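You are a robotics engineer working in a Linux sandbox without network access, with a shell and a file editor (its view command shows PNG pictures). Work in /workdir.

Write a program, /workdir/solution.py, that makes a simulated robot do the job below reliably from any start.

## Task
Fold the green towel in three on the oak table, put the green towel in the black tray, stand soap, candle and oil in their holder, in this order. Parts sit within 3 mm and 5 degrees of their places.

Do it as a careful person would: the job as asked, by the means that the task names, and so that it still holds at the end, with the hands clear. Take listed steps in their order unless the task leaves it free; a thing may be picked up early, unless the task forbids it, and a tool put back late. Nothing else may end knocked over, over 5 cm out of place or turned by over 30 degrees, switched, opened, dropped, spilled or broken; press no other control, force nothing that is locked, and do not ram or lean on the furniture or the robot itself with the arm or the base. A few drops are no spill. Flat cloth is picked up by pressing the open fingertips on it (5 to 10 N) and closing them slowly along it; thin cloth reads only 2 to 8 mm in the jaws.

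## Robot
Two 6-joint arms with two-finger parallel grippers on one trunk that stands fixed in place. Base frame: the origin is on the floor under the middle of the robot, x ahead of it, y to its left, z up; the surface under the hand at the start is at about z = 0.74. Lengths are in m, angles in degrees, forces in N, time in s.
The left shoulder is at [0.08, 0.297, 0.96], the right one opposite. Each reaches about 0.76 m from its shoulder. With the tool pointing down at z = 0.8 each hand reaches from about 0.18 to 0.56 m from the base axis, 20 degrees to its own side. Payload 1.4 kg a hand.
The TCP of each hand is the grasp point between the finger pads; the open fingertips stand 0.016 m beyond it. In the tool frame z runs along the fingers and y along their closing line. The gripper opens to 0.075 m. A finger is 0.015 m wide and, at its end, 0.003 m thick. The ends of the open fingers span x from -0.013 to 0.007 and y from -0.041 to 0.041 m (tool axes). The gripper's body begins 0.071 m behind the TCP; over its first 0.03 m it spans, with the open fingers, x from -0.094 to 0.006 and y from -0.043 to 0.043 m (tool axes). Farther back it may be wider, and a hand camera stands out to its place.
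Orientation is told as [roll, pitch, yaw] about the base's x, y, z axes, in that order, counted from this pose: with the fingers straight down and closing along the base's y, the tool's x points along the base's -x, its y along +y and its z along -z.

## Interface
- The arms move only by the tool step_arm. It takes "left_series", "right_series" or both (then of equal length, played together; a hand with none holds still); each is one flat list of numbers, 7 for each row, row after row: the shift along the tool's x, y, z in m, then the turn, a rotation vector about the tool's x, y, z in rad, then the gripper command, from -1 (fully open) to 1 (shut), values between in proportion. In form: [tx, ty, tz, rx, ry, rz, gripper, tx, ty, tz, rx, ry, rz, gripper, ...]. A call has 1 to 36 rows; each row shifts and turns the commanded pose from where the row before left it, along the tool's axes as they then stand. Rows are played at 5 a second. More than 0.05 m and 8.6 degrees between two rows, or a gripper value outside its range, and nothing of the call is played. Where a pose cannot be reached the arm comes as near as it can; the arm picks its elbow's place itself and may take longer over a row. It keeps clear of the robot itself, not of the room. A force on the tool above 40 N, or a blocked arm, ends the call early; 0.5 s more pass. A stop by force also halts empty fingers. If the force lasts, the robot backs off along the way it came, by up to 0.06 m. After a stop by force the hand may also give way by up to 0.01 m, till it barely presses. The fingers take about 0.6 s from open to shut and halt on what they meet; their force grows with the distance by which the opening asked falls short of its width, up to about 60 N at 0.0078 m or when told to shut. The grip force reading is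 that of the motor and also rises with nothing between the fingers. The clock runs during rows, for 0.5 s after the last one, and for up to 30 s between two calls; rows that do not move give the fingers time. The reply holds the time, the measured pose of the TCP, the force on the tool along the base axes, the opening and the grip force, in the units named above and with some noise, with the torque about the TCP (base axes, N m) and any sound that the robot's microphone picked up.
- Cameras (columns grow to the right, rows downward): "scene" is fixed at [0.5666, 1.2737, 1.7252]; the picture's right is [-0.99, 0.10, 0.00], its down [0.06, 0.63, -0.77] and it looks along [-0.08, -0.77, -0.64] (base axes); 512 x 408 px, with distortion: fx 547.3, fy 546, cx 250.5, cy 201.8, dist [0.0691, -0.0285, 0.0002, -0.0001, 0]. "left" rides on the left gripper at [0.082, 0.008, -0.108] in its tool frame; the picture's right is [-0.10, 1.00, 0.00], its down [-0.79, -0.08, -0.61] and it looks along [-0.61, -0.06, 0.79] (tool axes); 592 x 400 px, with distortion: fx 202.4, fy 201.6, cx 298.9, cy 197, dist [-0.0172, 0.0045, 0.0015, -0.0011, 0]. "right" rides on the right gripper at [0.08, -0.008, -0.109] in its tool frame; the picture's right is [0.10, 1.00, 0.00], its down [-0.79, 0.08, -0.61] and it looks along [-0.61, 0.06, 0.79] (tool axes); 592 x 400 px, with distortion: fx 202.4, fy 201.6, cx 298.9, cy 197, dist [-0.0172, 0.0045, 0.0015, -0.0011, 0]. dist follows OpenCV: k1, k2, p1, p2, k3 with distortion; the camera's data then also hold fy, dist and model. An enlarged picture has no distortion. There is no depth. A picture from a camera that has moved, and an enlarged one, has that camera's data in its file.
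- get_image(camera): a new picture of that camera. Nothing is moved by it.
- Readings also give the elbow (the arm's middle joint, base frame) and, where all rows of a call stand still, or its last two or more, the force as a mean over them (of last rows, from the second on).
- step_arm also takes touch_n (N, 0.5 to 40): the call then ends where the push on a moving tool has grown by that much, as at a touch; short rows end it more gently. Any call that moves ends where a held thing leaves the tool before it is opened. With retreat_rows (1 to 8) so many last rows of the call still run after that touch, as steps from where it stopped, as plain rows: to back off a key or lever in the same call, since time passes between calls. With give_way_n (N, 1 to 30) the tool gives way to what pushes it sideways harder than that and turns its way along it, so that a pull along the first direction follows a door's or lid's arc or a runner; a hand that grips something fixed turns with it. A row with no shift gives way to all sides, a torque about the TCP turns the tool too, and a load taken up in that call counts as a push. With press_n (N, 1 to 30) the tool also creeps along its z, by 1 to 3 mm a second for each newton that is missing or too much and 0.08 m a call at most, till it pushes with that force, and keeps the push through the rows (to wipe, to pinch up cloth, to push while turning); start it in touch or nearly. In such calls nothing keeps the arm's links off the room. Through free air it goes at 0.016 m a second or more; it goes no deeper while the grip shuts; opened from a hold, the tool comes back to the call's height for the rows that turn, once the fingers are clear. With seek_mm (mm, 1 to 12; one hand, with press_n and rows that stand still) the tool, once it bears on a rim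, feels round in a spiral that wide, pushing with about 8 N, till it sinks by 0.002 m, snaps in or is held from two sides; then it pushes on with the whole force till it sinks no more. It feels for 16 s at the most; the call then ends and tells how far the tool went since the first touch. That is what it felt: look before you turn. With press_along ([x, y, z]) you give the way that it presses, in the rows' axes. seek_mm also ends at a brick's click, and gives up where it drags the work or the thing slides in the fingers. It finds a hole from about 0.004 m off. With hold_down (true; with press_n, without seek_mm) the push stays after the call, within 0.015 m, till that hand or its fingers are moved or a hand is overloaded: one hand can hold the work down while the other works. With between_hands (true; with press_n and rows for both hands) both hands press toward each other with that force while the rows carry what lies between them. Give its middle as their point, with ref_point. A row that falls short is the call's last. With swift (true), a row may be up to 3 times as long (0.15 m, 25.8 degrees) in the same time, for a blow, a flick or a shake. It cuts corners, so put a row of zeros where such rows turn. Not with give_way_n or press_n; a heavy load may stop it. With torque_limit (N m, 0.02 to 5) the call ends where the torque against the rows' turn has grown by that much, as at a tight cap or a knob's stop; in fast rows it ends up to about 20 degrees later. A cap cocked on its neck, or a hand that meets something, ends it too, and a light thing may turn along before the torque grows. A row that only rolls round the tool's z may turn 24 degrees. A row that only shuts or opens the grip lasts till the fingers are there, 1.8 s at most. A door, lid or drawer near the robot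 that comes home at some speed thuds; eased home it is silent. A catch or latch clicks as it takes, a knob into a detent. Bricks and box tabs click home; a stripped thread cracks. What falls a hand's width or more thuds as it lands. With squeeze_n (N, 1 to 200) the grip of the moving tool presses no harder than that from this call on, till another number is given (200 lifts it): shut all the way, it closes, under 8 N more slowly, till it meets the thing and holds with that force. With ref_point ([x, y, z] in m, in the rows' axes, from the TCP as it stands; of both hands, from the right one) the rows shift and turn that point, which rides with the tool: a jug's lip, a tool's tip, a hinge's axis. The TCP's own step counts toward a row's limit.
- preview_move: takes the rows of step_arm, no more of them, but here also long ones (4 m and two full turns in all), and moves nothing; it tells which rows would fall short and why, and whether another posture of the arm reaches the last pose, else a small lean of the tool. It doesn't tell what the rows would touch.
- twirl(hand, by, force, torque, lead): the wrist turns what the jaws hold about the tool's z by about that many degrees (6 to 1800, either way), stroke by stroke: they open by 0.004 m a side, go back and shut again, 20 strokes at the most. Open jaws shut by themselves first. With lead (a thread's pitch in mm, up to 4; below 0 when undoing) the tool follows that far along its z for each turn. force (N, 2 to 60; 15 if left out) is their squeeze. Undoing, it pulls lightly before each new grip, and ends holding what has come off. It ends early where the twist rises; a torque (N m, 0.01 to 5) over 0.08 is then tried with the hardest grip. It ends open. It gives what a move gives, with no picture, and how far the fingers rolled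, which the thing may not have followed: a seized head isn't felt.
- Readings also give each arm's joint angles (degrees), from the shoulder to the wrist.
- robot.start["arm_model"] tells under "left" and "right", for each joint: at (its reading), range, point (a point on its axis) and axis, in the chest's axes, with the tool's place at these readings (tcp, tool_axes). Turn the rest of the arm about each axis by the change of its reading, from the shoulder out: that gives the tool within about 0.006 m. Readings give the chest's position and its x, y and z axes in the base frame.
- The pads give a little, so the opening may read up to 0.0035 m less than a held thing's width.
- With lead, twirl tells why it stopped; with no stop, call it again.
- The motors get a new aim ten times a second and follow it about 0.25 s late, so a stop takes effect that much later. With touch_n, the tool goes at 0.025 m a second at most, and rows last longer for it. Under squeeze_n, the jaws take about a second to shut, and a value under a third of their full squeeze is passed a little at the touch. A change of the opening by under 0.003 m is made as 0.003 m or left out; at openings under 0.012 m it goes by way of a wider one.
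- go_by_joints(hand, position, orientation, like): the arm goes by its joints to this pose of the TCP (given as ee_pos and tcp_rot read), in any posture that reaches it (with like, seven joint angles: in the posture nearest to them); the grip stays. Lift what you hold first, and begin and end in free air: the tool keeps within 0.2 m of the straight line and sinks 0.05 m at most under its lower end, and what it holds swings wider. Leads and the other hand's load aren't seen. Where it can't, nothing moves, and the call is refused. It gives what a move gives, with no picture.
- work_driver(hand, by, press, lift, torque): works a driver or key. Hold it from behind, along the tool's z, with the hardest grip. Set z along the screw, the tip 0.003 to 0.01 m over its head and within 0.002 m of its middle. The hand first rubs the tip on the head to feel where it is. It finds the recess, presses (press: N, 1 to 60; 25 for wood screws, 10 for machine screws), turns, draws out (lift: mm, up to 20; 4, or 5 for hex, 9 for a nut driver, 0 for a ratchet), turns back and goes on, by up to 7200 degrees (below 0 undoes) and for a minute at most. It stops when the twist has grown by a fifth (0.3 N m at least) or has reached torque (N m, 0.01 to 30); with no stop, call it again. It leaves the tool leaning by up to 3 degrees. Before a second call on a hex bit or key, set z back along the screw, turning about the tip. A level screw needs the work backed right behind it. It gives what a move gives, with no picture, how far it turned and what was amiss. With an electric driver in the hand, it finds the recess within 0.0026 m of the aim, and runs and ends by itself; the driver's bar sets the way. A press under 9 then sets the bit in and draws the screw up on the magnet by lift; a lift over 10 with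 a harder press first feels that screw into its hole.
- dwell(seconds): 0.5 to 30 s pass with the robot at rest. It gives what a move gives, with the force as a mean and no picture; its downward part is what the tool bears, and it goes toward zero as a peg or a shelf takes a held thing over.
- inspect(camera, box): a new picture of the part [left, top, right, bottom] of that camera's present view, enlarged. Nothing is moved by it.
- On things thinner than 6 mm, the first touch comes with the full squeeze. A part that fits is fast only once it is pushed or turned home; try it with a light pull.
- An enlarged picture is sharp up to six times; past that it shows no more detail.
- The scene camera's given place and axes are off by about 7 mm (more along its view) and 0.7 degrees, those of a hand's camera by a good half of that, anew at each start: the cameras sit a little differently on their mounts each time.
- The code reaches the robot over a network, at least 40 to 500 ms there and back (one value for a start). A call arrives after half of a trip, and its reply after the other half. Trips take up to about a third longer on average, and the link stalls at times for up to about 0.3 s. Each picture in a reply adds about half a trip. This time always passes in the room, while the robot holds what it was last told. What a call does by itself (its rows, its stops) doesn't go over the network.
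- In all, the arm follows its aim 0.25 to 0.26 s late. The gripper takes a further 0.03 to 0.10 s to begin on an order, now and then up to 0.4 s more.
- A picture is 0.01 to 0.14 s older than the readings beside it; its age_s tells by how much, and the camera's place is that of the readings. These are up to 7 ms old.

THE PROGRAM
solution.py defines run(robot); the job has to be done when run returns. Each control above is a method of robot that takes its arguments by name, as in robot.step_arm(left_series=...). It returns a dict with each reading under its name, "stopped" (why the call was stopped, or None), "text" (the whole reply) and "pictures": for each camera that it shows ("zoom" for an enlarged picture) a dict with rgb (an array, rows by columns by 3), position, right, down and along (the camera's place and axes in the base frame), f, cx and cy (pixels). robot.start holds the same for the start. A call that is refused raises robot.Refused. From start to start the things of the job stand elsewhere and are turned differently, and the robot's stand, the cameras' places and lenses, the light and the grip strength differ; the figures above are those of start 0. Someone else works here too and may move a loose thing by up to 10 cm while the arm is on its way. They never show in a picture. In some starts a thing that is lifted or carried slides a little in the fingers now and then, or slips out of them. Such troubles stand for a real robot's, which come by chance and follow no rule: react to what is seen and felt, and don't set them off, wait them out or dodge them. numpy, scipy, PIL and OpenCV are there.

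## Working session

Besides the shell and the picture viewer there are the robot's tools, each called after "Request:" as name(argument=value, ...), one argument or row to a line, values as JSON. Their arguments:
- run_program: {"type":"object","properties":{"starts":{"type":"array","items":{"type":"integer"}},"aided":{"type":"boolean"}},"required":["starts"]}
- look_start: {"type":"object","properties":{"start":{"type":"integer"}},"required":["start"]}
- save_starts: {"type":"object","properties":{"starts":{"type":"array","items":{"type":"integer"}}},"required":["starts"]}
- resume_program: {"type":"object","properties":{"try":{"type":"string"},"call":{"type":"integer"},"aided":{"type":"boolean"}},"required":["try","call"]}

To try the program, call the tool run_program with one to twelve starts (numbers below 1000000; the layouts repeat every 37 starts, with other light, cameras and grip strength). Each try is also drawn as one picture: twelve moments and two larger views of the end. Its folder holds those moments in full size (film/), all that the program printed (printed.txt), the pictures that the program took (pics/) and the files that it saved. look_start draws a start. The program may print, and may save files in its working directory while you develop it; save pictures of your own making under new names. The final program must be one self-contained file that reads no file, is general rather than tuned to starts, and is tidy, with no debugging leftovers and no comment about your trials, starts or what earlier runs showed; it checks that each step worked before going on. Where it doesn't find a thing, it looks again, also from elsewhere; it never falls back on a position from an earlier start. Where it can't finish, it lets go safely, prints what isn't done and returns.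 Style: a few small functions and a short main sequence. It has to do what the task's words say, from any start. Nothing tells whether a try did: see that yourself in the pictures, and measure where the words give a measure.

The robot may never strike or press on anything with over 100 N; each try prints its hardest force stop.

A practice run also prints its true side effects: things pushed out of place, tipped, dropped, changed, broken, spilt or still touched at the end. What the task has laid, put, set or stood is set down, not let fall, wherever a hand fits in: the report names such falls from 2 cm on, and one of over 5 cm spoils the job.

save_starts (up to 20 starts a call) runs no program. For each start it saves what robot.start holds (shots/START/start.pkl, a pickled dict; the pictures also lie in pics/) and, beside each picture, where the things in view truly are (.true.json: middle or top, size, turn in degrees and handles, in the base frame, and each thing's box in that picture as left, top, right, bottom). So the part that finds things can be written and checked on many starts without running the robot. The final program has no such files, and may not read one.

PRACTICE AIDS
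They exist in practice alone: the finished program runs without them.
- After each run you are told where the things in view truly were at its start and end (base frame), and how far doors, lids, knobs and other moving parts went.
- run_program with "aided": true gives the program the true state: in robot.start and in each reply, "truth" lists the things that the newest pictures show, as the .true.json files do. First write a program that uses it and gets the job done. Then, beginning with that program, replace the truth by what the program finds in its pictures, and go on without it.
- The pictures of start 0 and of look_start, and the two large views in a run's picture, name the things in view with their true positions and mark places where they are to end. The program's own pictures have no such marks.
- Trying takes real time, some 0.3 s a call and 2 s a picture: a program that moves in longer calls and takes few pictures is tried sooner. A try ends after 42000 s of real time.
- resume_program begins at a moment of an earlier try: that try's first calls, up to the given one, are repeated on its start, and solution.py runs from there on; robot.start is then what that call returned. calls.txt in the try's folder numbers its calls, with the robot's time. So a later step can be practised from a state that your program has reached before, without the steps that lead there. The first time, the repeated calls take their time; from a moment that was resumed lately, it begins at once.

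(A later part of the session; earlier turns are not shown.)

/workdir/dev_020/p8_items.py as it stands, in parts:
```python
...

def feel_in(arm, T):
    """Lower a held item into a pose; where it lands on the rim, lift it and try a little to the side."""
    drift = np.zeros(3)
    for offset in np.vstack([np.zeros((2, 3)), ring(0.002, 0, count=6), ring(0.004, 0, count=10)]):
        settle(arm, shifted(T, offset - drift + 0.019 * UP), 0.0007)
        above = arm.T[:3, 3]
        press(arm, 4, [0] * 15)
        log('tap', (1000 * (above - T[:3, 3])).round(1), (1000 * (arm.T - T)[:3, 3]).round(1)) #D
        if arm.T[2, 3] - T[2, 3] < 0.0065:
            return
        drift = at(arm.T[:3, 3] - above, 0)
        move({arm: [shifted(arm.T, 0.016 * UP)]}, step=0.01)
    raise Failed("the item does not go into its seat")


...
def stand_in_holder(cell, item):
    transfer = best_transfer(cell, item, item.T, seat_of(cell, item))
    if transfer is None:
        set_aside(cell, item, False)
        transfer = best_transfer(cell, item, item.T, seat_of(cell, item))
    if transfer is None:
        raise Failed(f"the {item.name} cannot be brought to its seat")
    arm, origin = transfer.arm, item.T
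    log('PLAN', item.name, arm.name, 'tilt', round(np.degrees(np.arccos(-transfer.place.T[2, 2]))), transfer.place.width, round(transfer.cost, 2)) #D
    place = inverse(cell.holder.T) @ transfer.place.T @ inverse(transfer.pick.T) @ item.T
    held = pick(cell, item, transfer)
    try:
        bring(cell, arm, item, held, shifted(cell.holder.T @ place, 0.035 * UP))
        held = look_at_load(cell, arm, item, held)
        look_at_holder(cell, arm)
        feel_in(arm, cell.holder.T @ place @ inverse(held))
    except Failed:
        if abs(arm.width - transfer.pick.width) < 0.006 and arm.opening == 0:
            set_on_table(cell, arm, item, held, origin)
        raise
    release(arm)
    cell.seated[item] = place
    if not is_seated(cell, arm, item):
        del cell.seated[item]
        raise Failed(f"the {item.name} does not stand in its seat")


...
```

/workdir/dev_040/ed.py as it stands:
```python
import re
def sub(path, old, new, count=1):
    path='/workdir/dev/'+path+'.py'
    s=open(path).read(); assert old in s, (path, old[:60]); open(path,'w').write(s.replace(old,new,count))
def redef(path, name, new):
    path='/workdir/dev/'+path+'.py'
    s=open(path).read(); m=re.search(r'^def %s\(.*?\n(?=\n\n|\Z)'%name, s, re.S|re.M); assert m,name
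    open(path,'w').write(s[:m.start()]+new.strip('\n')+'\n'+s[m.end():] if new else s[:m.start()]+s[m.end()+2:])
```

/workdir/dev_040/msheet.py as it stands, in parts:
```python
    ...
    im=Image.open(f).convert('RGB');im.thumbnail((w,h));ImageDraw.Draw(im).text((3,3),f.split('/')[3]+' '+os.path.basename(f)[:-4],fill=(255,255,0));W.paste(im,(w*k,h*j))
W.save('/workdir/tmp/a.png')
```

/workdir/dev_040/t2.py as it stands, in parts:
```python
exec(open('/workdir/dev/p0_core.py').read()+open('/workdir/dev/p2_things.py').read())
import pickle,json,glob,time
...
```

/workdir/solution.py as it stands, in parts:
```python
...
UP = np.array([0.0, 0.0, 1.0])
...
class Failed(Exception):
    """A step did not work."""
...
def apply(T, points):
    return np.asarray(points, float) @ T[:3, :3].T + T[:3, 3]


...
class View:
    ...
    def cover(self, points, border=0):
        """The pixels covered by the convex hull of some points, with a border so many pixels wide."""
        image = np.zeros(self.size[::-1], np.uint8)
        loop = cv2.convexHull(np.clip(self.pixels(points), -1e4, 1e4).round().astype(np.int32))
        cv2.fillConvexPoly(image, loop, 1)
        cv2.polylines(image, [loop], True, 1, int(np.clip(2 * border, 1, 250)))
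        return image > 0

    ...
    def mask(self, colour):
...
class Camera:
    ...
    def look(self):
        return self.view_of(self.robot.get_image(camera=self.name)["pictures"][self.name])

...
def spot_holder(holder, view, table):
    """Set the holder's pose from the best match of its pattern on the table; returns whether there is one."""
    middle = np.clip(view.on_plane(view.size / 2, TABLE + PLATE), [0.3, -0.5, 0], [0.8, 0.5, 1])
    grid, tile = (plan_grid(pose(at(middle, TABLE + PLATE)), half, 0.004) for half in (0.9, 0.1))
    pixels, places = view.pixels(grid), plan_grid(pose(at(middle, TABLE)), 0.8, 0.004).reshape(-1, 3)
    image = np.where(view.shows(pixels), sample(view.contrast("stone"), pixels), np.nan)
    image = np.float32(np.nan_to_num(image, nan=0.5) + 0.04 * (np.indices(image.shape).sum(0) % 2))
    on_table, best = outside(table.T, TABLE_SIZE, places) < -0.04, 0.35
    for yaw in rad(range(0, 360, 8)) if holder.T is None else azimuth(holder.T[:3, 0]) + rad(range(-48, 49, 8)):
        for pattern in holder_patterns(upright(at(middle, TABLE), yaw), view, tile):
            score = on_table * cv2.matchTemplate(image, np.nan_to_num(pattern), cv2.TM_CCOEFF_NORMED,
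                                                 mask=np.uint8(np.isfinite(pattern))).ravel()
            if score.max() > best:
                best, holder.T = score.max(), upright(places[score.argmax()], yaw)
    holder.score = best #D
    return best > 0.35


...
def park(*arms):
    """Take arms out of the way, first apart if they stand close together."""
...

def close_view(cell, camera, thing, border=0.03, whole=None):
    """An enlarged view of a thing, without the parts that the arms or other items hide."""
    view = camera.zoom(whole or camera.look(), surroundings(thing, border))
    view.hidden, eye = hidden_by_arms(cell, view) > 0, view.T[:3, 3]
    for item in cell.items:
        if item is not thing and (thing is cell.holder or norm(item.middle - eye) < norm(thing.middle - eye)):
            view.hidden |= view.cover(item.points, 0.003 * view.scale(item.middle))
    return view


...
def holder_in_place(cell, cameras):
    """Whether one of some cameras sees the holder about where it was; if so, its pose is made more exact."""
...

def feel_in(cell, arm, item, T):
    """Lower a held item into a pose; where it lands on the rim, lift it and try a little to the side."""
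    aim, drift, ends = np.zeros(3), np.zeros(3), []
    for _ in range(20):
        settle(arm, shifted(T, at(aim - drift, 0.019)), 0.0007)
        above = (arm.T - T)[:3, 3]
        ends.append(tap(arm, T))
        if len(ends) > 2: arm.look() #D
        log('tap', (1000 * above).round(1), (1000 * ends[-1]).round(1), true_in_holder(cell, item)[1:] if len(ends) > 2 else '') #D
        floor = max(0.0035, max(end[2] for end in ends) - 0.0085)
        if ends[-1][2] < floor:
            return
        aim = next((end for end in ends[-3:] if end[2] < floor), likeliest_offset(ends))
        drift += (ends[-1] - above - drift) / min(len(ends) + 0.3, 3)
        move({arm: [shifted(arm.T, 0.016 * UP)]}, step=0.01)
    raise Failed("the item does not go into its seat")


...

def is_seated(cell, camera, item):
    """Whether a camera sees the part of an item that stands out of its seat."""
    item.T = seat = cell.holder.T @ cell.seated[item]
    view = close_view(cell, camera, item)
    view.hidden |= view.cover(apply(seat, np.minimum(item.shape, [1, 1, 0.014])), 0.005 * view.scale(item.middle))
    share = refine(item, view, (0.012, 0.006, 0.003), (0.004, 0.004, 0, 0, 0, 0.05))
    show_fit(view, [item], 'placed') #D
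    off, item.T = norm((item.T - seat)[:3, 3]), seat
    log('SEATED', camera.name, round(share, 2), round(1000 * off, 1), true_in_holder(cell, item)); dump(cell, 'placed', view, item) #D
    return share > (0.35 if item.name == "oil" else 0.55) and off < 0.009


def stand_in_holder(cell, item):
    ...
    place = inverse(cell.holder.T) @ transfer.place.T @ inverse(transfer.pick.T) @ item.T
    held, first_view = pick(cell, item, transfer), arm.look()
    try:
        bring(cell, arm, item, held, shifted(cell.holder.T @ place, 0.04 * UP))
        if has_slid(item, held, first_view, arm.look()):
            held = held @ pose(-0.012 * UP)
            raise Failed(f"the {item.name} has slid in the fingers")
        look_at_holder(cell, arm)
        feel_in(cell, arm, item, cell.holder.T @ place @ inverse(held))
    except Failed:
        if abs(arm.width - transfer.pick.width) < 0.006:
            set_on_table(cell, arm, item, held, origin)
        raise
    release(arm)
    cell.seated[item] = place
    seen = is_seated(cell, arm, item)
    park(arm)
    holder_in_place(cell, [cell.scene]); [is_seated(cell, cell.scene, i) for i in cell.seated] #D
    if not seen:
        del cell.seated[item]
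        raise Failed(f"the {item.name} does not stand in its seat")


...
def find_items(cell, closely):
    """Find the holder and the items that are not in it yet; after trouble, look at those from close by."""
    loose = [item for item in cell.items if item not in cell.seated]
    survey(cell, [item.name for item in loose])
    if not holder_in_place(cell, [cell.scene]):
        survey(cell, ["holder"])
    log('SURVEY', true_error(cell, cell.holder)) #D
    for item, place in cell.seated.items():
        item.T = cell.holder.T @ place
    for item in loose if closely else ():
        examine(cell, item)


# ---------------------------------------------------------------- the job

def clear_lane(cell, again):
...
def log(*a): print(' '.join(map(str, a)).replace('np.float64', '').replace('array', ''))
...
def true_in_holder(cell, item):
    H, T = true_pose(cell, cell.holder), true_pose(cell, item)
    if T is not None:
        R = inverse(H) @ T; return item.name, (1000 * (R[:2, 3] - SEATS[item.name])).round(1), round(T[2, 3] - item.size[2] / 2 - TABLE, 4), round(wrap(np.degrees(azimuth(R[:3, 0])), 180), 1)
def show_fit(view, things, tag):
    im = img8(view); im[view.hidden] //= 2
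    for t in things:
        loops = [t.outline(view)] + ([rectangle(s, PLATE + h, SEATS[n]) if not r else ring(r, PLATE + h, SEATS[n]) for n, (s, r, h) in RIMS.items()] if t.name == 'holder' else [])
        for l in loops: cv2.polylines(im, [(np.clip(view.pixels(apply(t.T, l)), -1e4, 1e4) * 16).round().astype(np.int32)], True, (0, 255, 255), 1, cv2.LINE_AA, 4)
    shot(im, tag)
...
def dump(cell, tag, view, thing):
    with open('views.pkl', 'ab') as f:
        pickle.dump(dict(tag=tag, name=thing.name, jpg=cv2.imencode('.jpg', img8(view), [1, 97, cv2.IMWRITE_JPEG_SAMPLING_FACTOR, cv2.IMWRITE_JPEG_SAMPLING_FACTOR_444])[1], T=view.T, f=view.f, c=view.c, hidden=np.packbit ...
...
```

```bash
cd /workdir/dev; python - <<'EOF'
from ed import *
redef('p8_items','is_seated','''
def is_seen(cell, camera, item):
    """Whether a camera sees the top of an item, by its colour, where it should be."""
    view, top = close_view(cell, camera, item), item.shape[item.shape[:, 2] > item.size[2] - 0.003]
    where = view.cover(apply(item.T, np.vstack([top, top - 0.015 * UP]))) & ~view.hidden
    colour = view.mask("black") & ~view.mask("oil") if item.name == "oil" else view.mask(item.name)
    show_fit(view, [item], 'placed'); log('SEATED', camera.name, round(colour[where].sum() / max(where.sum(), 50), 2), true_in_holder(cell, item)); dump(cell, 'placed', view, item) #D
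    return colour[where].sum() > 0.6 * max(where.sum(), 50)
''')
sub('p8_items','''    cell.seated[item] = place
    seen = is_seated(cell, arm, item)
    park(arm)
    holder_in_place(cell, [cell.scene]); [is_seated(cell, cell.scene, i) for i in cell.seated] #D
    if not seen:
        del cell.seated[item]
        raise Failed(f"the {item.name} does not stand in its seat")
''','''    item.T = cell.holder.T @ place
    seen = is_seen(cell, arm, item)
    park(arm)
    if not (seen or is_seen(cell, cell.scene, item)):
        raise Failed(f"the {item.name} does not stand in its seat")
    cell.seated[item] = place
''')
sub('p8_items','def feel_in(cell, arm, item, T):','def feel_in(arm, T):')
sub('p8_items','feel_in(cell, arm, item, cell','feel_in(arm, cell')
sub('p8_items','''        if len(ends) > 2: arm.look() #D
''','')
sub('p8_items',", true_in_holder(cell, item)[1:] if len(ends) > 2 else '')",")")
sub('p4_cell','border=0.03, whole=None','border=0.03')
sub('p4_cell','whole or camera.look()','camera.look()')
sub('p2_things','    holder.score = best #D\n','')
EOF
cat > final.sh <<'EOF'
#!/bin/bash
cd /workdir; cat dev/p[0-9]_*.py | grep -v ' #D$' > solution.py; python -m py_compile solution.py
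python /workdir/dev/undef.py; python -m pyflakes solution.py 2>/dev/null; wc solution.py
EOF
chmod +x final.sh; ./final.sh; cat undef.py; grep -h ' #D$' p[0-9]*.py | sed 's/^ *//' | grep -vE '^(log|show_|corners|save_state|handshot|dump)' ; cat p3_calib.py
```

```text
 2050 12442 97520 solution.py
import re,builtins,ast
src=open('/workdir/solution.py').read(); t=ast.parse(src)
defined=set(dir(builtins))
for n in ast.walk(t):
    if isinstance(n,(ast.FunctionDef,ast.ClassDef)): defined.add(n.name)
    elif isinstance(n,ast.Name) and isinstance(n.ctx,ast.Store): defined.add(n.id)
    elif isinstance(n,ast.arg): defined.add(n.arg)
    elif isinstance(n,ast.alias): defined.add(n.asname or n.name)
    elif isinstance(n,ast.ExceptHandler) and n.name: defined.add(n.name)
u={n.id for n in ast.walk(t) if isinstance(n,ast.Name) and n.id not in defined}
if u: print('UNDEFINED',u)
self.views = views #D
d = np.sort(np.linalg.norm(corners(cell) - left.tip, axis=1)); log('FLAP', d[1].round(3)) #D
cell.extra['pack'] = T; save_state(cell, 'pack') #D


# ---------------------------------------------------------------- calibration

FINGERTIPS = np.array([[0.004, -0.0397, TIP], [0.004, 0.0397, TIP]])


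def colour_blot(thing, view):
    """Middle of the patch of a thing's colour near where it is expected, if that shows whole; else None."""
    expected, area = thing.blot(view)
    spoilt = ndimage.binary_dilation(view.hidden, border_value=1)
    for pixels in blobs(view.mask(thing.name), max(0.5 * area, 25)):
        middle, size = hull_middle(pixels)
        if norm(middle - expected) < 0.05 * view.scale(thing.middle) + 0.12 * view.f[0] and 0.6 < size / area < 1.4:
            return None if spoilt[tuple(pixels.astype(int).T[::-1])].any() else middle
    return None


def adjust(views, things, errors_in, trust=1.0):
    """Fit the calibration of the views' cameras and the things' places so that errors_in(view) gets small."""
    sources = list(dict.fromkeys(view.source for view in views))
    places = [thing.T for thing in things]
    leeway = np.concatenate([source.leeway for source in sources] + [[0.03, 0.03, 0.2]] * len(things))

    def errors(x, chosen=views):
        values = x * leeway
        for source in sources:
            source.errors, values = np.split(values, [len(source.leeway)])
        for thing, T, (dx, dy, yaw) in zip(things, places, values.reshape(-1, 3)):
            thing.T = T @ upright([dx, dy, 0], yaw)
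        for view in chosen:
            view.T = view.source.camera_pose(view)
        return np.concatenate([errors_in(view) for view in chosen])

    x = np.concatenate([source.errors / source.leeway for source in sources] + [np.zeros(3 * len(things))])
    for softness in (8, 3, 1, 1):
        now = errors(x)
        slopes = np.column_stack([(errors(x + 0.01 * step) - now) / 0.01 for step in np.eye(len(x))])
        change = np.zeros(len(x))
        for _ in range(6):
            weighed = trust * slopes.T / (1 + ((now + slopes @ change) / softness) ** 2)
            change = np.linalg.solve(weighed @ slopes + np.eye(len(x)), -weighed @ now - x)
        x += change
    return errors(x)


def fingertip_pixels(views):
    """Where the two open fingertips show in a hand's camera: the ends of what stays dark in all its views."""
    found = []
    for expected in views[0].pixels(apply(views[0].hand, FINGERTIPS)):
        window = expected + np.stack(np.meshgrid(*[np.arange(-16, 16.1, 0.25)] * 2), -1)
        light = np.percentile([sample(view.rgb[..., 0], window) for view in views], 80, axis=0)
        finger = blobs(light <= np.percentile(light, [5, 70]).mean(), 1)[0]
        found.append(expected - 16 + finger[finger[:, 1] < finger[:, 1].min() + 6].mean(0) / 4)
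    return np.array(found)


def calibrate(views, things):
    """Calibrate arms and cameras from views of resting things: by patches of colour first, then by edges."""
    marks = [things[name] for name in ("soap", "candle")]
    blots = {view: [(thing, colour_blot(thing, view)) for thing in marks] for view in views}
    tours = {view.source: [v for v in views if v.source is view.source] for view in views if isinstance(view.source, Arm)}
    tips = {tour[0]: fingertip_pixels(tour) for tour in tours.values()}

    def tip_errors(view):
        return (view.pixels(apply(view.source.hand_pose(view), FINGERTIPS)) - tips[view]).ravel() if view in tips else []

    def blot_errors(view):
        return np.r_[tip_errors(view), np.ravel([(thing.blot(view)[0] - middle) / (0.003 * view.f[0])
                                                 for thing, middle in blots[view] if middle is not None])]

    def edge_errors(view):
        return np.concatenate([np.tile(tip_errors(view), 10)] + [
            ((view.pixels(apply(thing.T, points)) - found) * normals).sum(1)[strength > 0.9]
            / (0.002 * view.f[0] + 0.1 * reach * view.scale(thing.middle))
            for thing, points, found, normals, strength in matches[view]])

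    flat = {things[name]: views[0].pixels(things[name].T[:3, 3]) for name in ("tray", "holder")}
    adjust(views, marks, blot_errors)
    for reach, newcomer in ((0.03, things["tray"]), (0.012, None), (0.009, things["holder"]), (0.005, None)):
        if newcomer:
            newcomer.T = pose(views[0].on_plane(flat[newcomer]), newcomer.T[:3, :3])
            marks.append(newcomer)
        matches = {view: [(thing, *edge_matches(thing, view, reach)) for thing in marks] for view in views}
        errors = adjust(views, marks, edge_errors, trust=0.1)
    return float(np.median(np.abs(errors)))


def in_clear_view(arm, T, points):
    """Which points the hand's camera would see beyond the fingers in a tool pose."""
    local = apply(inverse(T @ arm.mount), points)
    x, y = (local[:, :2] / np.maximum(local[:, 2:], 1e-3)).T
    return (np.abs(x) < 1.25) & (y > -0.85) & (y < -0.2 + 0.45 * np.maximum(np.abs(x) - 0.3, 0))


def looking_at(point, place, yaw):
    """The tool pose at a place from which the hand's camera has a point in its clear view."""
    axes = tool(yaw)
    for _ in range(3):
        now, wanted = axes @ unit([-0.2, 0, 1]), unit(point - place - axes @ CAMERA_PLACE)
        axes = turn(np.cross(now, wanted)) @ axes
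    return pose(place, axes)


def roomy(arm, T, table):
    """Whether a hand that looks about in this pose keeps well away from all things, the robot and the wall."""
    hand = arm.balls(T)[10:]
    return (arm.reaches(T) and (hand[:, 2] - hand[:, 3]).min() > 0.87 and arm.side * T[1, 3] > -0.15
            and apply(inverse(table.T), hand[:, :3])[:, 0].max() < 0.26)


def tour_poses(arm, things, count=10):
    """Widely differing poses over the table from which the hand's camera sees many of the marks."""
    random, choices = np.random.default_rng(0), []
    marks = np.array([things[name].middle for name in ("soap", "candle", "holder", "tray")])
    for _ in range(2500):
        place = random.uniform([0.22, -0.15, 0.91], [0.62, 0.5, 1.12]) * [1, arm.side, 1]
        T = looking_at(random.dirichlet([0.7] * 4) @ marks, place, arm.bearing(place) + random.uniform(-1.9, 1.9))
        seen = in_clear_view(arm, T, marks)
        if T[2, 2] < -0.4 and seen[:2].any() and roomy(arm, T, things["table"]):
            choices.append((min(seen.sum(), 3), joints_for(arm.shoulder, T)[0]))
    if len(choices) < count:
        raise Failed(f"the {arm.name} hand's camera cannot see enough of the things")
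    choices = [q for _, q in sorted(choices, key=lambda entry: -entry[0])[:max(100, len(choices) // 2)]]
    scaled = np.array(choices) * [1.5, 1, 1, 1, 1.5, 0.7]
    chosen, order = [0], [joints_for(arm.shoulder, arm.T)[0]]
    while len(chosen) < count:
        chosen.append(int(np.linalg.norm(scaled[:, None] - scaled[chosen], axis=-1).min(1).argmax()))
    while chosen:
        order.append(choices[chosen.pop(int(np.argmin([np.abs(choices[i] - order[-1]).max() for i in chosen])))])
    return [pose_for(arm.shoulder, q) for q in order[1:]]
```

Request:
run_program(
  starts=[200,201,202,203,204,205,206,207,208,209,210,211],
)

```text
start 200: the program ran to its end; ended at 447 s after 238 calls; force stops 0; side effects: none; picture: runs/044_start200/film.png
truly, at the start (base frame, m): green towel middle [0.486, 0.015, 0.765], its own corners [[0.394, 0.092, 0.747], [0.473, 0.072, 0.743], [0.604, -0.083, 0.746], [0.472, 0.066, 0.748]], 20% lying open; oak table top [0.585, -0.03, 0.74], turned 90.0 degrees; guest tray top [0.518, -0.371, 0.745], turned -89.0 degrees; stone holder middle [0.476, 0.241, 0.755], turned -175.0 degrees; guest soap middle [0.312, 0.435, 0.77], turned 80.0 degrees; votive candle middle [0.431, 0.357, 0.767], turned 164.0 degrees; bath oil middle [0.523, 0.363, 0.782], turned -167.0 degrees
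truly, at the end (base frame, m): green towel middle [0.506, -0.343, 0.759], its own corners [[0.659, -0.379, 0.758], [0.372, -0.422, 0.756], [0.374, -0.266, 0.755], [0.661, -0.265, 0.748]], 34% lying open; oak table top [0.585, -0.03, 0.74], turned 90.0 degrees; stone holder middle [0.476, 0.241, 0.755], turned -175.0 degrees; guest soap middle [0.479, 0.206, 0.786], turned 5.0 degrees; votive candle middle [0.502, 0.265, 0.783], turned -159.0 degrees; bath oil middle [0.441, 0.258, 0.798], turned -102.0 degrees

start 201: the program ran to its end; ended at 421 s after 278 calls; force stops 1, the hardest at 49 N; side effects: none; picture: runs/044_start201/film.png
truly, at the start (base frame, m): green towel middle [0.402, -0.013, 0.768], its own corners [[0.291, 0.049, 0.747], [0.392, 0.048, 0.742], [0.529, -0.086, 0.743], [0.395, 0.051, 0.764]], 18% lying open; guest tray top [0.415, -0.427, 0.745], turned -93.0 degrees; stone holder middle [0.621, 0.27, 0.755], turned 11.0 degrees; guest soap middle [0.254, 0.446, 0.77], turned -29.0 degrees; votive candle middle [0.433, 0.455, 0.767], turned -173.0 degrees; bath oil middle [0.279, 0.336, 0.782], turned -2.0 degrees
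truly, at the end (base frame, m): green towel middle [0.41, -0.39, 0.761], its own corners [[0.563, -0.408, 0.757], [0.284, -0.47, 0.757], [0.275, -0.317, 0.76], [0.54, -0.333, 0.748]], 30% lying open; oak table top [0.485, -0.03, 0.74], turned 90.0 degrees; guest tray top [0.415, -0.427, 0.745], turned -93.0 degrees; stone holder middle [0.621, 0.27, 0.755], turned 11.0 degrees; guest soap middle [0.615, 0.305, 0.786], turned 11.0 degrees; votive candle middle [0.599, 0.245, 0.783], turned -178.0 degrees; bath oil middle [0.658, 0.256, 0.798], turned -85.0 degrees
Trouble: a move was stopped: stopped in row 4 (left hand): the force on the tool passed its limit at 49 N (the readings are from after the stop); the commanded pose is now the measured one

start 202: the program ran to its end; ended at 518 s after 267 calls; force stops 0; side effects: none; picture: runs/044_start202/film.png
truly, at the start (base frame, m): green towel middle [0.509, -0.192, 0.771], its own corners [[0.441, -0.078, 0.748], [0.54, -0.146, 0.743], [0.574, -0.326, 0.743], [0.541, -0.136, 0.757]], 17% lying open; oak table top [0.585, -0.13, 0.74], turned 90.0 degrees; guest tray top [0.572, -0.509, 0.745], turned -79.0 degrees; stone holder middle [0.49, 0.367, 0.755], turned -29.0 degrees; guest soap middle [0.589, 0.128, 0.77], turned -51.0 degrees; votive candle middle [0.346, 0.417, 0.767], turned -59.0 degrees; bath oil middle [0.381, 0.166, 0.782], turned 119.0 degrees
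truly, at the end (base frame, m): green towel middle [0.582, -0.524, 0.755], its own corners [[0.435, -0.471, 0.754], [0.73, -0.459, 0.749], [0.744, -0.585, 0.774], [0.452, -0.618, 0.765]], 36% lying open; oak table top [0.585, -0.13, 0.74], turned 90.0 degrees; guest tray top [0.572, -0.509, 0.745], turned -79.0 degrees; stone holder middle [0.49, 0.367, 0.755], turned -29.0 degrees; guest soap middle [0.507, 0.397, 0.786], turned -29.0 degrees; votive candle middle [0.455, 0.362, 0.783], turned -59.0 degrees; bath oil middle [0.509, 0.333, 0.798], turned 64.0 degrees

start 203: the program ran to its end; ended at 563 s after 276 calls; force stops 0; side effects: none; picture: runs/044_start203/film.png
truly, at the start (base frame, m): green towel middle [0.404, -0.349, 0.767], its own corners [[0.285, -0.282, 0.746], [0.391, -0.284, 0.743], [0.532, -0.421, 0.743], [0.428, -0.317, 0.743]], 20% lying open; oak table top [0.535, -0.33, 0.74], turned 90.0 degrees; guest tray top [0.478, -0.636, 0.745], turned -107.0 degrees; stone holder middle [0.59, -0.019, 0.755], turned 128.0 degrees; guest soap middle [0.365, 0.143, 0.77], turned 18.0 degrees; votive candle middle [0.322, -0.031, 0.767], turned 43.0 degrees; bath oil middle [0.368, 0.052, 0.782], turned 8.0 degrees; black pebble middle [0.36, 0.531, 0.748], turned -93.0 degrees; red pebble middle [0.445, 0.538, 0.749], turned -95.0 degrees; candle cup middle [0.53, 0.53, 0.746], turned 90.0 degrees; grey pebble middle [0.361, 0.674, 0.749], turned -86.0 degrees; candle cup middle [0.53, 0.61, 0.746], turned 90.0 degrees; white pebble middle [0.444, 0.685, 0.748], turned -84.0 degrees; black tray middle [0.478, -0.636, 0.751], turned -107.0 degrees; tea light middle [0.605, 0.61, 0.748], turned 90.0 degrees;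 yellow pebble middle [0.53, 0.706, 0.748], turned -88.0 degrees
truly, at the end (base frame, m): green towel middle [0.479, -0.636, 0.755], its own corners [[0.603, -0.737, 0.753], [0.319, -0.655, 0.755], [0.377, -0.516, 0.753], [0.649, -0.621, 0.76]], 34% lying open; oak table top [0.535, -0.33, 0.74], turned 90.0 degrees; guest tray top [0.478, -0.636, 0.745], turned -107.0 degrees; stone holder middle [0.59, -0.019, 0.755], turned 128.0 degrees; guest soap middle [0.562, -0.041, 0.786], turned -52.0 degrees; votive candle middle [0.624, -0.028, 0.783], turned 20.0 degrees; bath oil middle [0.586, 0.02, 0.798], turned 7.0 degrees

start 204: the program ran to its end; ended at 143 s after 96 calls; force stops 0; side effects: none; picture: runs/044_start204/film.png
truly, at the start (base frame, m): green towel middle [0.542, 0.024, 0.771], its own corners [[0.433, 0.098, 0.744], [0.535, 0.091, 0.743], [0.67, -0.049, 0.743], [0.543, 0.086, 0.761]], 18% lying open; guest tray top [0.411, -0.373, 0.745], turned -69.0 degrees; stone holder middle [0.498, 0.361, 0.755], turned 26.0 degrees; guest soap middle [0.306, 0.487, 0.77], turned 32.0 degrees; votive candle middle [0.403, 0.526, 0.767], turned 161.0 degrees; bath oil middle [0.297, 0.278, 0.782], turned 68.0 degrees; black tray middle [0.411, -0.373, 0.751], turned -69.0 degrees
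truly, at the end (base frame, m): green towel middle [0.542, 0.024, 0.771], its own corners [[0.433, 0.098, 0.744], [0.535, 0.091, 0.743], [0.67, -0.049, 0.743], [0.543, 0.086, 0.761]], 18% lying open; guest tray top [0.411, -0.373, 0.745], turned -69.0 degrees; stone holder middle [0.498, 0.361, 0.755], turned 26.0 degrees; bath oil middle [0.297, 0.278, 0.782], turned 68.0 degrees
Trouble: the holder is not to be seen
Trouble: the holder is not to be seen
Trouble: the holder is not to be seen
Not done: fold the towel in three and put it in the tray
Not done: stand the soap in the holder
Not done: stand the candle in the holder
Not done: stand the oil in the holder

start 205: the program ran to its end; ended at 524 s after 306 calls; force stops 0; side effects: none; picture: runs/044_start205/film.png
truly, at the start (base frame, m): green towel middle [0.535, -0.011, 0.767], its own corners [[0.423, 0.062, 0.757], [0.543, 0.038, 0.743], [0.638, -0.114, 0.743], [0.548, 0.044, 0.743]], 20% lying open; guest tray top [0.482, -0.352, 0.745], turned -103.0 degrees; stone holder middle [0.59, 0.181, 0.755], turned 109.0 degrees; guest soap middle [0.285, 0.407, 0.77], turned -149.0 degrees; votive candle middle [0.361, 0.151, 0.767], turned 83.0 degrees; bath oil middle [0.451, 0.228, 0.782], turned -89.0 degrees; black tray middle [0.482, -0.352, 0.751], turned -103.0 degrees
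truly, at the end (base frame, m): green towel middle [0.483, -0.358, 0.755], its own corners [[0.357, -0.261, 0.756], [0.644, -0.343, 0.752], [0.614, -0.472, 0.754], [0.332, -0.408, 0.771]], 36% lying open; oak table top [0.585, -0.03, 0.74], turned 90.0 degrees; guest tray top [0.482, -0.352, 0.745], turned -103.0 degrees; stone holder middle [0.59, 0.181, 0.755], turned 109.0 degrees; guest soap middle [0.556, 0.17, 0.786], turned -71.0 degrees; votive candle middle [0.618, 0.161, 0.783], turned 45.0 degrees; bath oil middle [0.598, 0.22, 0.798], turned -99.0 degrees
Trouble: the soap has slid in the fingers
Trouble: the candle is not where it was

start 206: the program ran to its end; ended at 485 s after 281 calls; force stops 0; side effects: none; picture: runs/044_start206/film.png
truly, at the start (base frame, m): green towel middle [0.503, 0.191, 0.768], its own corners [[0.401, 0.265, 0.745], [0.505, 0.252, 0.743], [0.629, 0.117, 0.743], [0.541, 0.252, 0.743]], 19% lying open; guest tray top [0.505, -0.233, 0.745], turned -103.0 degrees; stone holder middle [0.589, 0.544, 0.755], turned 175.0 degrees; guest soap middle [0.372, 0.333, 0.77], turned 121.0 degrees; votive candle middle [0.46, 0.564, 0.767], turned -11.0 degrees; bath oil middle [0.317, 0.602, 0.782], turned 137.0 degrees; black tray middle [0.505, -0.233, 0.751], turned -103.0 degrees
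truly, at the end (base frame, m): green towel middle [0.517, -0.25, 0.755], its own corners [[0.418, -0.137, 0.755], [0.676, -0.257, 0.748], [0.637, -0.385, 0.765], [0.363, -0.283, 0.759]], 36% lying open; oak table top [0.585, 0.17, 0.74], turned 90.0 degrees; guest tray top [0.505, -0.233, 0.745], turned -103.0 degrees; stone holder middle [0.589, 0.544, 0.755], turned 175.0 degrees; guest soap middle [0.586, 0.509, 0.786], turned 175.0 degrees; votive candle middle [0.619, 0.562, 0.783], turned 11.0 degrees; bath oil middle [0.558, 0.567, 0.798], turned 144.0 degrees
Trouble: the oil is not to be seen

start 207: the program ran to its end; ended at 258 s after 193 calls; force stops 0; side effects: none; picture: runs/044_start207/film.png
truly, at the start (base frame, m): green towel middle [0.53, -0.266, 0.769], its own corners [[0.424, -0.198, 0.745], [0.516, -0.21, 0.743], [0.641, -0.357, 0.745], [0.522, -0.209, 0.743]], 20% lying open; oak table top [0.585, -0.23, 0.74], turned 90.0 degrees; guest tray top [0.541, -0.504, 0.745], turned -101.0 degrees; stone holder middle [0.58, 0.238, 0.755], turned -51.0 degrees; guest soap middle [0.315, 0.177, 0.77], turned 5.0 degrees; votive candle middle [0.385, 0.124, 0.767], turned -1.0 degrees; bath oil middle [0.49, 0.075, 0.782], turned -47.0 degrees; black pebble middle [0.41, 0.631, 0.748], turned -93.0 degrees; red pebble middle [0.495, 0.638, 0.749], turned -95.0 degrees; grey pebble middle [0.411, 0.774, 0.749], turned -86.0 degrees; candle cup middle [0.58, 0.63, 0.746], turned 90.0 degrees
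truly, at the end (base frame, m): green towel middle [0.53, -0.266, 0.769], its own corners [[0.424, -0.198, 0.745], [0.516, -0.21, 0.743], [0.641, -0.357, 0.745], [0.522, -0.209, 0.743]], 20% lying open; oak table top [0.585, -0.23, 0.74], turned 90.0 degrees; guest tray top [0.541, -0.504, 0.745], turned -101.0 degrees; stone holder middle [0.58, 0.238, 0.755], turned -51.0 degrees; guest soap middle [0.405, 0.229, 0.77], turned -12.0 degrees; votive candle middle [0.327, 0.271, 0.767], turned 24.0 degrees; bath oil middle [0.49, 0.075, 0.782], turned -47.0 degrees
Trouble: the oil is out of reach
Trouble: the oil is out of reach
Trouble: the oil is out of reach
Trouble: the oil is out of reach
Trouble: the oil is out of reach
Not done: fold the towel in three and put it in the tray
Not done: stand the soap in the holder
Not done: stand the candle in the holder
Not done: stand the oil in the holder

start 208: the program ran to its end; ended at 1072 s after 533 calls; force stops 0; side effects: none; picture: runs/044_start208/film.png
truly, at the start (base frame, m): green towel middle [0.461, -0.379, 0.766], its own corners [[0.346, -0.324, 0.747], [0.449, -0.325, 0.743], [0.585, -0.444, 0.744], [0.461, -0.332, 0.743]], 21% lying open; oak table top [0.485, -0.33, 0.74], turned 90.0 degrees; guest tray top [0.418, -0.668, 0.745], turned -106.0 degrees; stone holder middle [0.507, -0.05, 0.755], turned -3.0 degrees; guest soap middle [0.316, 0.039, 0.77], turned 68.0 degrees; votive candle middle [0.264, -0.177, 0.767], turned 121.0 degrees; bath oil middle [0.334, -0.046, 0.782], turned 57.0 degrees; black pebble middle [0.309, 0.531, 0.748], turned -93.0 degrees; red pebble middle [0.395, 0.538, 0.749], turned -95.0 degrees; candle cup middle [0.48, 0.53, 0.746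], turned 90.0 degrees; candle cup middle [0.48, 0.61, 0.746], turned 90.0 degrees; grey pebble middle [0.31, 0.674, 0.749], turned -86.0 degrees; white pebble middle [0.394, 0.685, 0.748], turned -84.0 degrees; tea light middle [0.555, 0.61, 0.748], turned 90.0 degrees; yellow pebble middle [0.48, 0.706, 0.748], turned -88.0 degrees
truly, at the end (base frame, m): green towel middle [0.419, -0.678, 0.754], its own corners [[0.583, -0.668, 0.753], [0.305, -0.565, 0.756], [0.259, -0.713, 0.768], [0.538, -0.804, 0.749]], 37% lying open; oak table top [0.485, -0.33, 0.74], turned 90.0 degrees; guest tray top [0.418, -0.668, 0.745], turned -106.0 degrees; stone holder middle [0.507, -0.05, 0.755], turned -3.0 degrees; guest soap middle [0.489, 0.06, 0.749], turned 170.0 degrees; votive candle middle [0.28, 0.081, 0.767], turned 142.0 degrees; bath oil middle [0.444, 0.147, 0.782], turned 96.0 degrees
Trouble: the candle is not where it was
Trouble: no second corner of the towel lies open
Trouble: the towel does not lie flat
Trouble: the soap has slid in the fingers
Trouble: a move was stopped: stopped in row 9 (left hand): the held thing left the tool; the commanded pose is now the measured one
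Trouble: the soap is not to be seen
Trouble: the soap is not to be seen
Trouble: the soap is not to be seen
Trouble: the soap is not to be seen
Not done: stand the soap in the holder
Not done: stand the candle in the holder
Not done: stand the oil in the holder

start 209: the program ran to its end; ended at 130 s after 96 calls; force stops 0; side effects: none; picture: runs/044_start209/film.png
truly, at the start (base frame, m): green towel middle [0.46, 0.047, 0.766], its own corners [[0.345, 0.109, 0.748], [0.44, 0.112, 0.743], [0.586, -0.03, 0.743], [0.456, 0.113, 0.747]], 20% lying open; oak table top [0.485, 0.07, 0.74], turned 90.0 degrees; guest tray top [0.352, -0.344, 0.745], turned -95.0 degrees; stone holder middle [0.45, 0.545, 0.755], turned 66.0 degrees; guest soap middle [0.367, 0.377, 0.77], turned -162.0 degrees; votive candle middle [0.289, 0.521, 0.767], turned 123.0 degrees; bath oil middle [0.2, 0.476, 0.782], turned 176.0 degrees; black tray middle [0.352, -0.344, 0.751], turned -95.0 degrees
truly, at the end (base frame, m): green towel middle [0.46, 0.047, 0.766], its own corners [[0.345, 0.109, 0.748], [0.44, 0.112, 0.743], [0.586, -0.03, 0.743], [0.456, 0.113, 0.747]], 20% lying open; guest tray top [0.352, -0.344, 0.745], turned -95.0 degrees; stone holder middle [0.45, 0.545, 0.755], turned 66.0 degrees; guest soap middle [0.367, 0.377, 0.77], turned -162.0 degrees; votive candle middle [0.289, 0.521, 0.767], turned 123.0 degrees; bath oil middle [0.2, 0.476, 0.782], turned 176.0 degrees
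Trouble: the holder is not to be seen
Trouble: the holder is not to be seen
Trouble: the holder is not to be seen
Not done: fold the towel in three and put it in the tray
Not done: stand the soap in the holder
Not done: stand the candle in the holder
Not done: stand the oil in the holder

start 210: the program ran to its end; ended at 636 s after 297 calls; force stops 0; side effects: none; picture: runs/044_start210/film.png
truly, at the start (base frame, m): green towel middle [0.556, -0.229, 0.77], its own corners [[0.508, -0.111, 0.745], [0.586, -0.183, 0.743], [0.615, -0.359, 0.743], [0.601, -0.186, 0.743]], 18% lying open; oak table top [0.585, -0.23, 0.74], turned 90.0 degrees; guest tray top [0.46, -0.55, 0.745], turned -106.0 degrees; stone holder middle [0.65, 0.079, 0.755], turned -125.0 degrees; guest soap middle [0.316, 0.167, 0.77], turned -110.0 degrees; votive candle middle [0.46, 0.071, 0.767], turned 149.0 degrees; bath oil middle [0.46, 0.278, 0.782], turned 73.0 degrees; black pebble middle [0.41, 0.631, 0.748], turned -93.0 degrees; red pebble middle [0.495, 0.638, 0.749], turned -95.0 degrees; grey pebble middle [0.411, 0.774, 0.749], turned -86.0 degrees; candle cup middle [0.58, 0.63, 0.746], turned 90.0 degrees; black tray middle [0.46, -0.55, 0.751], turned -106.0 degrees
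truly, at the end (base frame, m): green towel middle [0.457, -0.532, 0.755], its own corners [[0.581, -0.631, 0.754], [0.294, -0.555, 0.755], [0.364, -0.414, 0.774], [0.629, -0.524, 0.749]], 37% lying open; oak table top [0.585, -0.23, 0.74], turned 90.0 degrees; guest tray top [0.459, -0.55, 0.745], turned -106.0 degrees; stone holder middle [0.613, 0.099, 0.755], turned -139.0 degrees; guest soap middle [0.637, 0.073, 0.786], turned -139.0 degrees; votive candle middle [0.622, 0.133, 0.783], turned 87.0 degrees; bath oil middle [0.574, 0.093, 0.798], turned 66.0 degrees

start 211: the program ran to its end; ended at 489 s after 271 calls; force stops 0; side effects: none; picture: runs/044_start211/film.png
truly, at the start (base frame, m): green towel middle [0.476, -0.023, 0.763], its own corners [[0.377, 0.067, 0.749], [0.475, 0.031, 0.744], [0.567, -0.144, 0.743], [0.505, 0.032, 0.743]], 25% lying open; oak table top [0.485, -0.03, 0.74], turned 90.0 degrees; guest tray top [0.454, -0.39, 0.745], turned -109.0 degrees; stone holder middle [0.53, 0.456, 0.755], turned 40.0 degrees; guest soap middle [0.304, 0.257, 0.77], turned 95.0 degrees; votive candle middle [0.456, 0.267, 0.767], turned 12.0 degrees; bath oil middle [0.391, 0.318, 0.782], turned 170.0 degrees; black pebble middle [0.309, 0.831, 0.748], turned -93.0 degrees; black tray middle [0.454, -0.39, 0.751], turned -109.0 degrees
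truly, at the end (base frame, m): green towel middle [0.445, -0.393, 0.754], its own corners [[0.601, -0.374, 0.752], [0.319, -0.288, 0.756], [0.3, -0.427, 0.769], [0.586, -0.508, 0.764]], 36% lying open; oak table top [0.485, -0.03, 0.74], turned 90.0 degrees; guest tray top [0.454, -0.39, 0.745], turned -109.0 degrees; stone holder middle [0.531, 0.456, 0.755], turned 40.0 degrees; guest soap middle [0.508, 0.483, 0.786], turned -140.0 degrees; votive candle middle [0.522, 0.423, 0.783], turned 91.0 degrees; bath oil middle [0.57, 0.462, 0.798], turned -179.0 degrees
Trouble: the candle is not where it was
```

View /workdir/runs/044_start201/film.png

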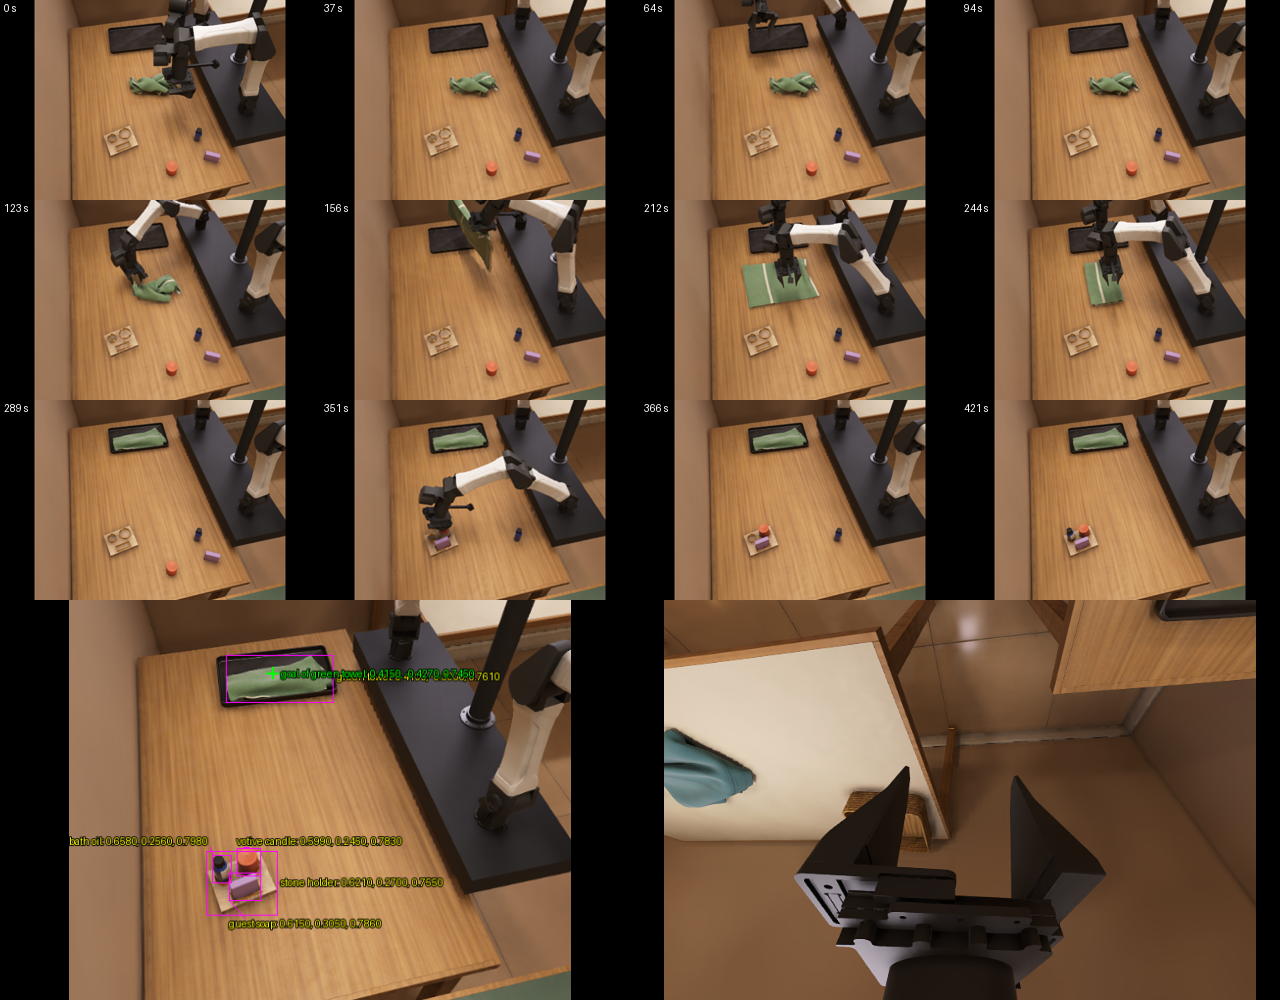

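```bash
cd /workdir; cp -r dev dev_044; cp solution.py dev_044/solution.py; ls runs/044_start201 runs/044_start201/film; ls runs/044_start201/pics | wc -l; ls runs/044_start204/pics | head -40; head -30 runs/044_start204/calls.txt; du -sh runs/044*
```

```text
runs/044_start201:
calls.txt
film
film.png
pics
printed.txt
solution.py

runs/044_start201/film:
00_0s.png
01_37s.png
02_64s.png
03_94s.png
04_123s.png
05_156s.png
06_212s.png
07_244s.png
08_289s.png
09_351s.png
10_366s.png
11_421s.png
256
000_left.json
000_left.png
000_right.json
000_right.png
000_scene.json
000_scene.png
002_scene.json
002_scene.png
003_zoom.json
003_zoom.png
004_zoom.json
004_zoom.png
005_zoom.json
005_zoom.png
006_zoom.json
006_zoom.png
007_zoom.json
007_zoom.png
008_zoom.json
008_zoom.png
010_zoom.json
010_zoom.png
011_zoom.json
011_zoom.png
012_zoom.json
012_zoom.png
013_zoom.json
013_zoom.png
014_zoom.json
014_zoom.png
017_left.json
017_left.png
018_zoom.json
018_zoom.png
020_left.json
020_left.png
023_left.json
023_left.png
027_right.json
027_right.png
1 4.2 s step_arm
2 4.4 s get_image
3 5.0 s inspect
4 7.3 s inspect
5 7.8 s inspect
6 8.7 s inspect
7 9.2 s inspect
8 10.0 s inspect
9 10.8 s inspect
10 11.4 s inspect
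11 12.2 s inspect
12 12.8 s inspect
13 13.6 s inspect
14 17.9 s step_arm
15 18.0 s get_image
16 18.8 s inspect
17 21.4 s step_arm
18 21.6 s get_image
19 23.9 s step_arm
20 24.2 s get_image
21 30.6 s step_arm
22 34.5 s step_arm
23 34.7 s get_image
24 35.4 s inspect
25 38.2 s step_arm
26 38.4 s get_image
27 39.2 s inspect
28 41.4 s step_arm
29 41.5 s get_image
30 42.4 s inspect
36M	runs/044_start200
44M	runs/044_start201
43M	runs/044_start202
40M	runs/044_start203
26M	runs/044_start204
49M	runs/044_start205
44M	runs/044_start206
41M	runs/044_start207
71M	runs/044_start208
23M	runs/044_start209
38M	runs/044_start210
39M	runs/044_start211
```

```bash
cd /workdir; cat > dev/pics.py <<'EOF'
import sys,glob,os
from PIL import Image, ImageDraw
# usage: pics.py w cols run:start:from-to[:camera] ...
w,cols=int(sys.argv[1]),int(sys.argv[2]);fs=[]
for a in sys.argv[3:]:
    r,s,n,*c=a.split(':');lo,hi=(list(map(int,n.split('-')))*2)[:2] if '-' not in n else map(int,n.split('-'))
    fs+=[f for f in sorted(glob.glob('/workdir/runs/%s_start%s/pics/*.png'%(r.zfill(3),s))) if lo<=int(os.path.basename(f).split('_')[0])<=hi and (not c or c[0] in f)]
h=int(w*0.75);W=Image.new('RGB',(w*min(cols,len(fs)),h*-(-len(fs)//cols)))
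for k,f in enumerate(fs):
    im=Image.open(f).convert('RGB');s=min(w/im.width,h/im.height);im=im.resize((int(im.width*s),int(im.height*s)),Image.LANCZOS);ImageDraw.Draw(im).text((3,3),f.split('/')[3][4:].replace('start','s')+' '+os.path.basename(f)[:-4],fill=(255,255,0));W.paste(im,(w*(k%cols),h*(k//cols)))
W.save('/workdir/tmp/a.png');print(W.size)
EOF
python dev/pics.py 380 4 44:204:2-5 44:209:2-5; cat dev/t40.py; cat dev/t41.py
```

```text
(1520, 570)
exec(open('/workdir/dev/off.py').read())
import os
def log(*a): pass
class Still(Fake):
    """Scene camera on the start picture, zoom by resampling."""
    def get_image(s,camera): return {'pictures':{camera:s.start['pictures'][camera]}}
    def inspect(s,camera,box):
        p=s.start['pictures'][camera]; v=View(p); l,t,r,b=box; k=v.size[0]/(r-l)
        q=dict(p); q.update(f=p['f']*k,fy=p['fy']*k,cx=(p['cx']-l)*k,cy=(p['cy']-t)*k,dist=np.zeros(5)); z=View(q)
        g=np.stack(np.meshgrid(np.arange(v.size[0]),np.arange(v.size[1])),-1)
        rays=np.concatenate([(g-z.c)/z.f,np.ones((*g.shape[:2],1))],-1)
        q['rgb']=cv2.remap(p['rgb'],v.pixels(apply(z.T,rays)).astype(np.float32),None,cv2.INTER_CUBIC); return {'pictures':{'zoom':q}}
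def still(st):
    c=Cell(Still(pickle.load(open(f'/workdir/shots/{st}/start.pkl','rb')))); tr=[]
    for f in glob.glob(f'/workdir/shots/{st}/pics/*.true.json'):
        j=json.load(open(f)); tr+=j if isinstance(j,list) else j['things']
    return c,true_things(tr)
def park(*a): pass
def hand_views(c): return []
STARTS=sorted(map(int,os.listdir('/workdir/shots')))
if __name__=='__main__':
  for st in (map(int,sys.argv[1:]) if sys.argv[1:] else STARTS):
    c,tr=still(st); out=[]
    for n in ('tray','holder')+ITEMS:
        try:
            v=survey(c,[n])[1]; t=c.things[n]; e=norm(t.middle-tr[n].middle) if tr[n].T is not None else -1
            a=abs(np.degrees(wrap(azimuth(t.T[:3,0])-azimuth(tr[n].T[:3,0]),2*np.pi if n=='holder' else np.pi))) if n in('holder','tray','soap') and e>=0 else 0
            if e>0.07 or a>8: out.append('%s BAD %d %d'%(n,1000*e,a))
            if n=='holder': out.append('%.2f'%brass_share(v,t.T))
        except Failed as e: out.append(n+' none')
    print(st,*out,end='; ',flush=True)
__name__='x'
exec(open('/workdir/dev/t40.py').read())
for st in (map(int,sys.argv[1:]) if sys.argv[1:] else STARTS):
    c,tr=still(st); v=survey(c,[])[0]; t=c.holder; t0=time.time(); spot(c,t,v); t1=time.time(); T=t.T
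    sh=sharpen(t,c.scene.zoom(v,surroundings(t,0.04)))
    e=norm(t.middle-tr['holder'].middle);a=abs(np.degrees(wrap(azimuth(t.T[:3,0])-azimuth(tr['holder'].T[:3,0]))))
    print(st,'%.2f %.2f'%(t.score,sh),'BAD %d %d'%(1000*e,a) if e>0.07 or a>4 else '',end='; ',flush=True)
print(t1-t0,time.time()-t1)
```

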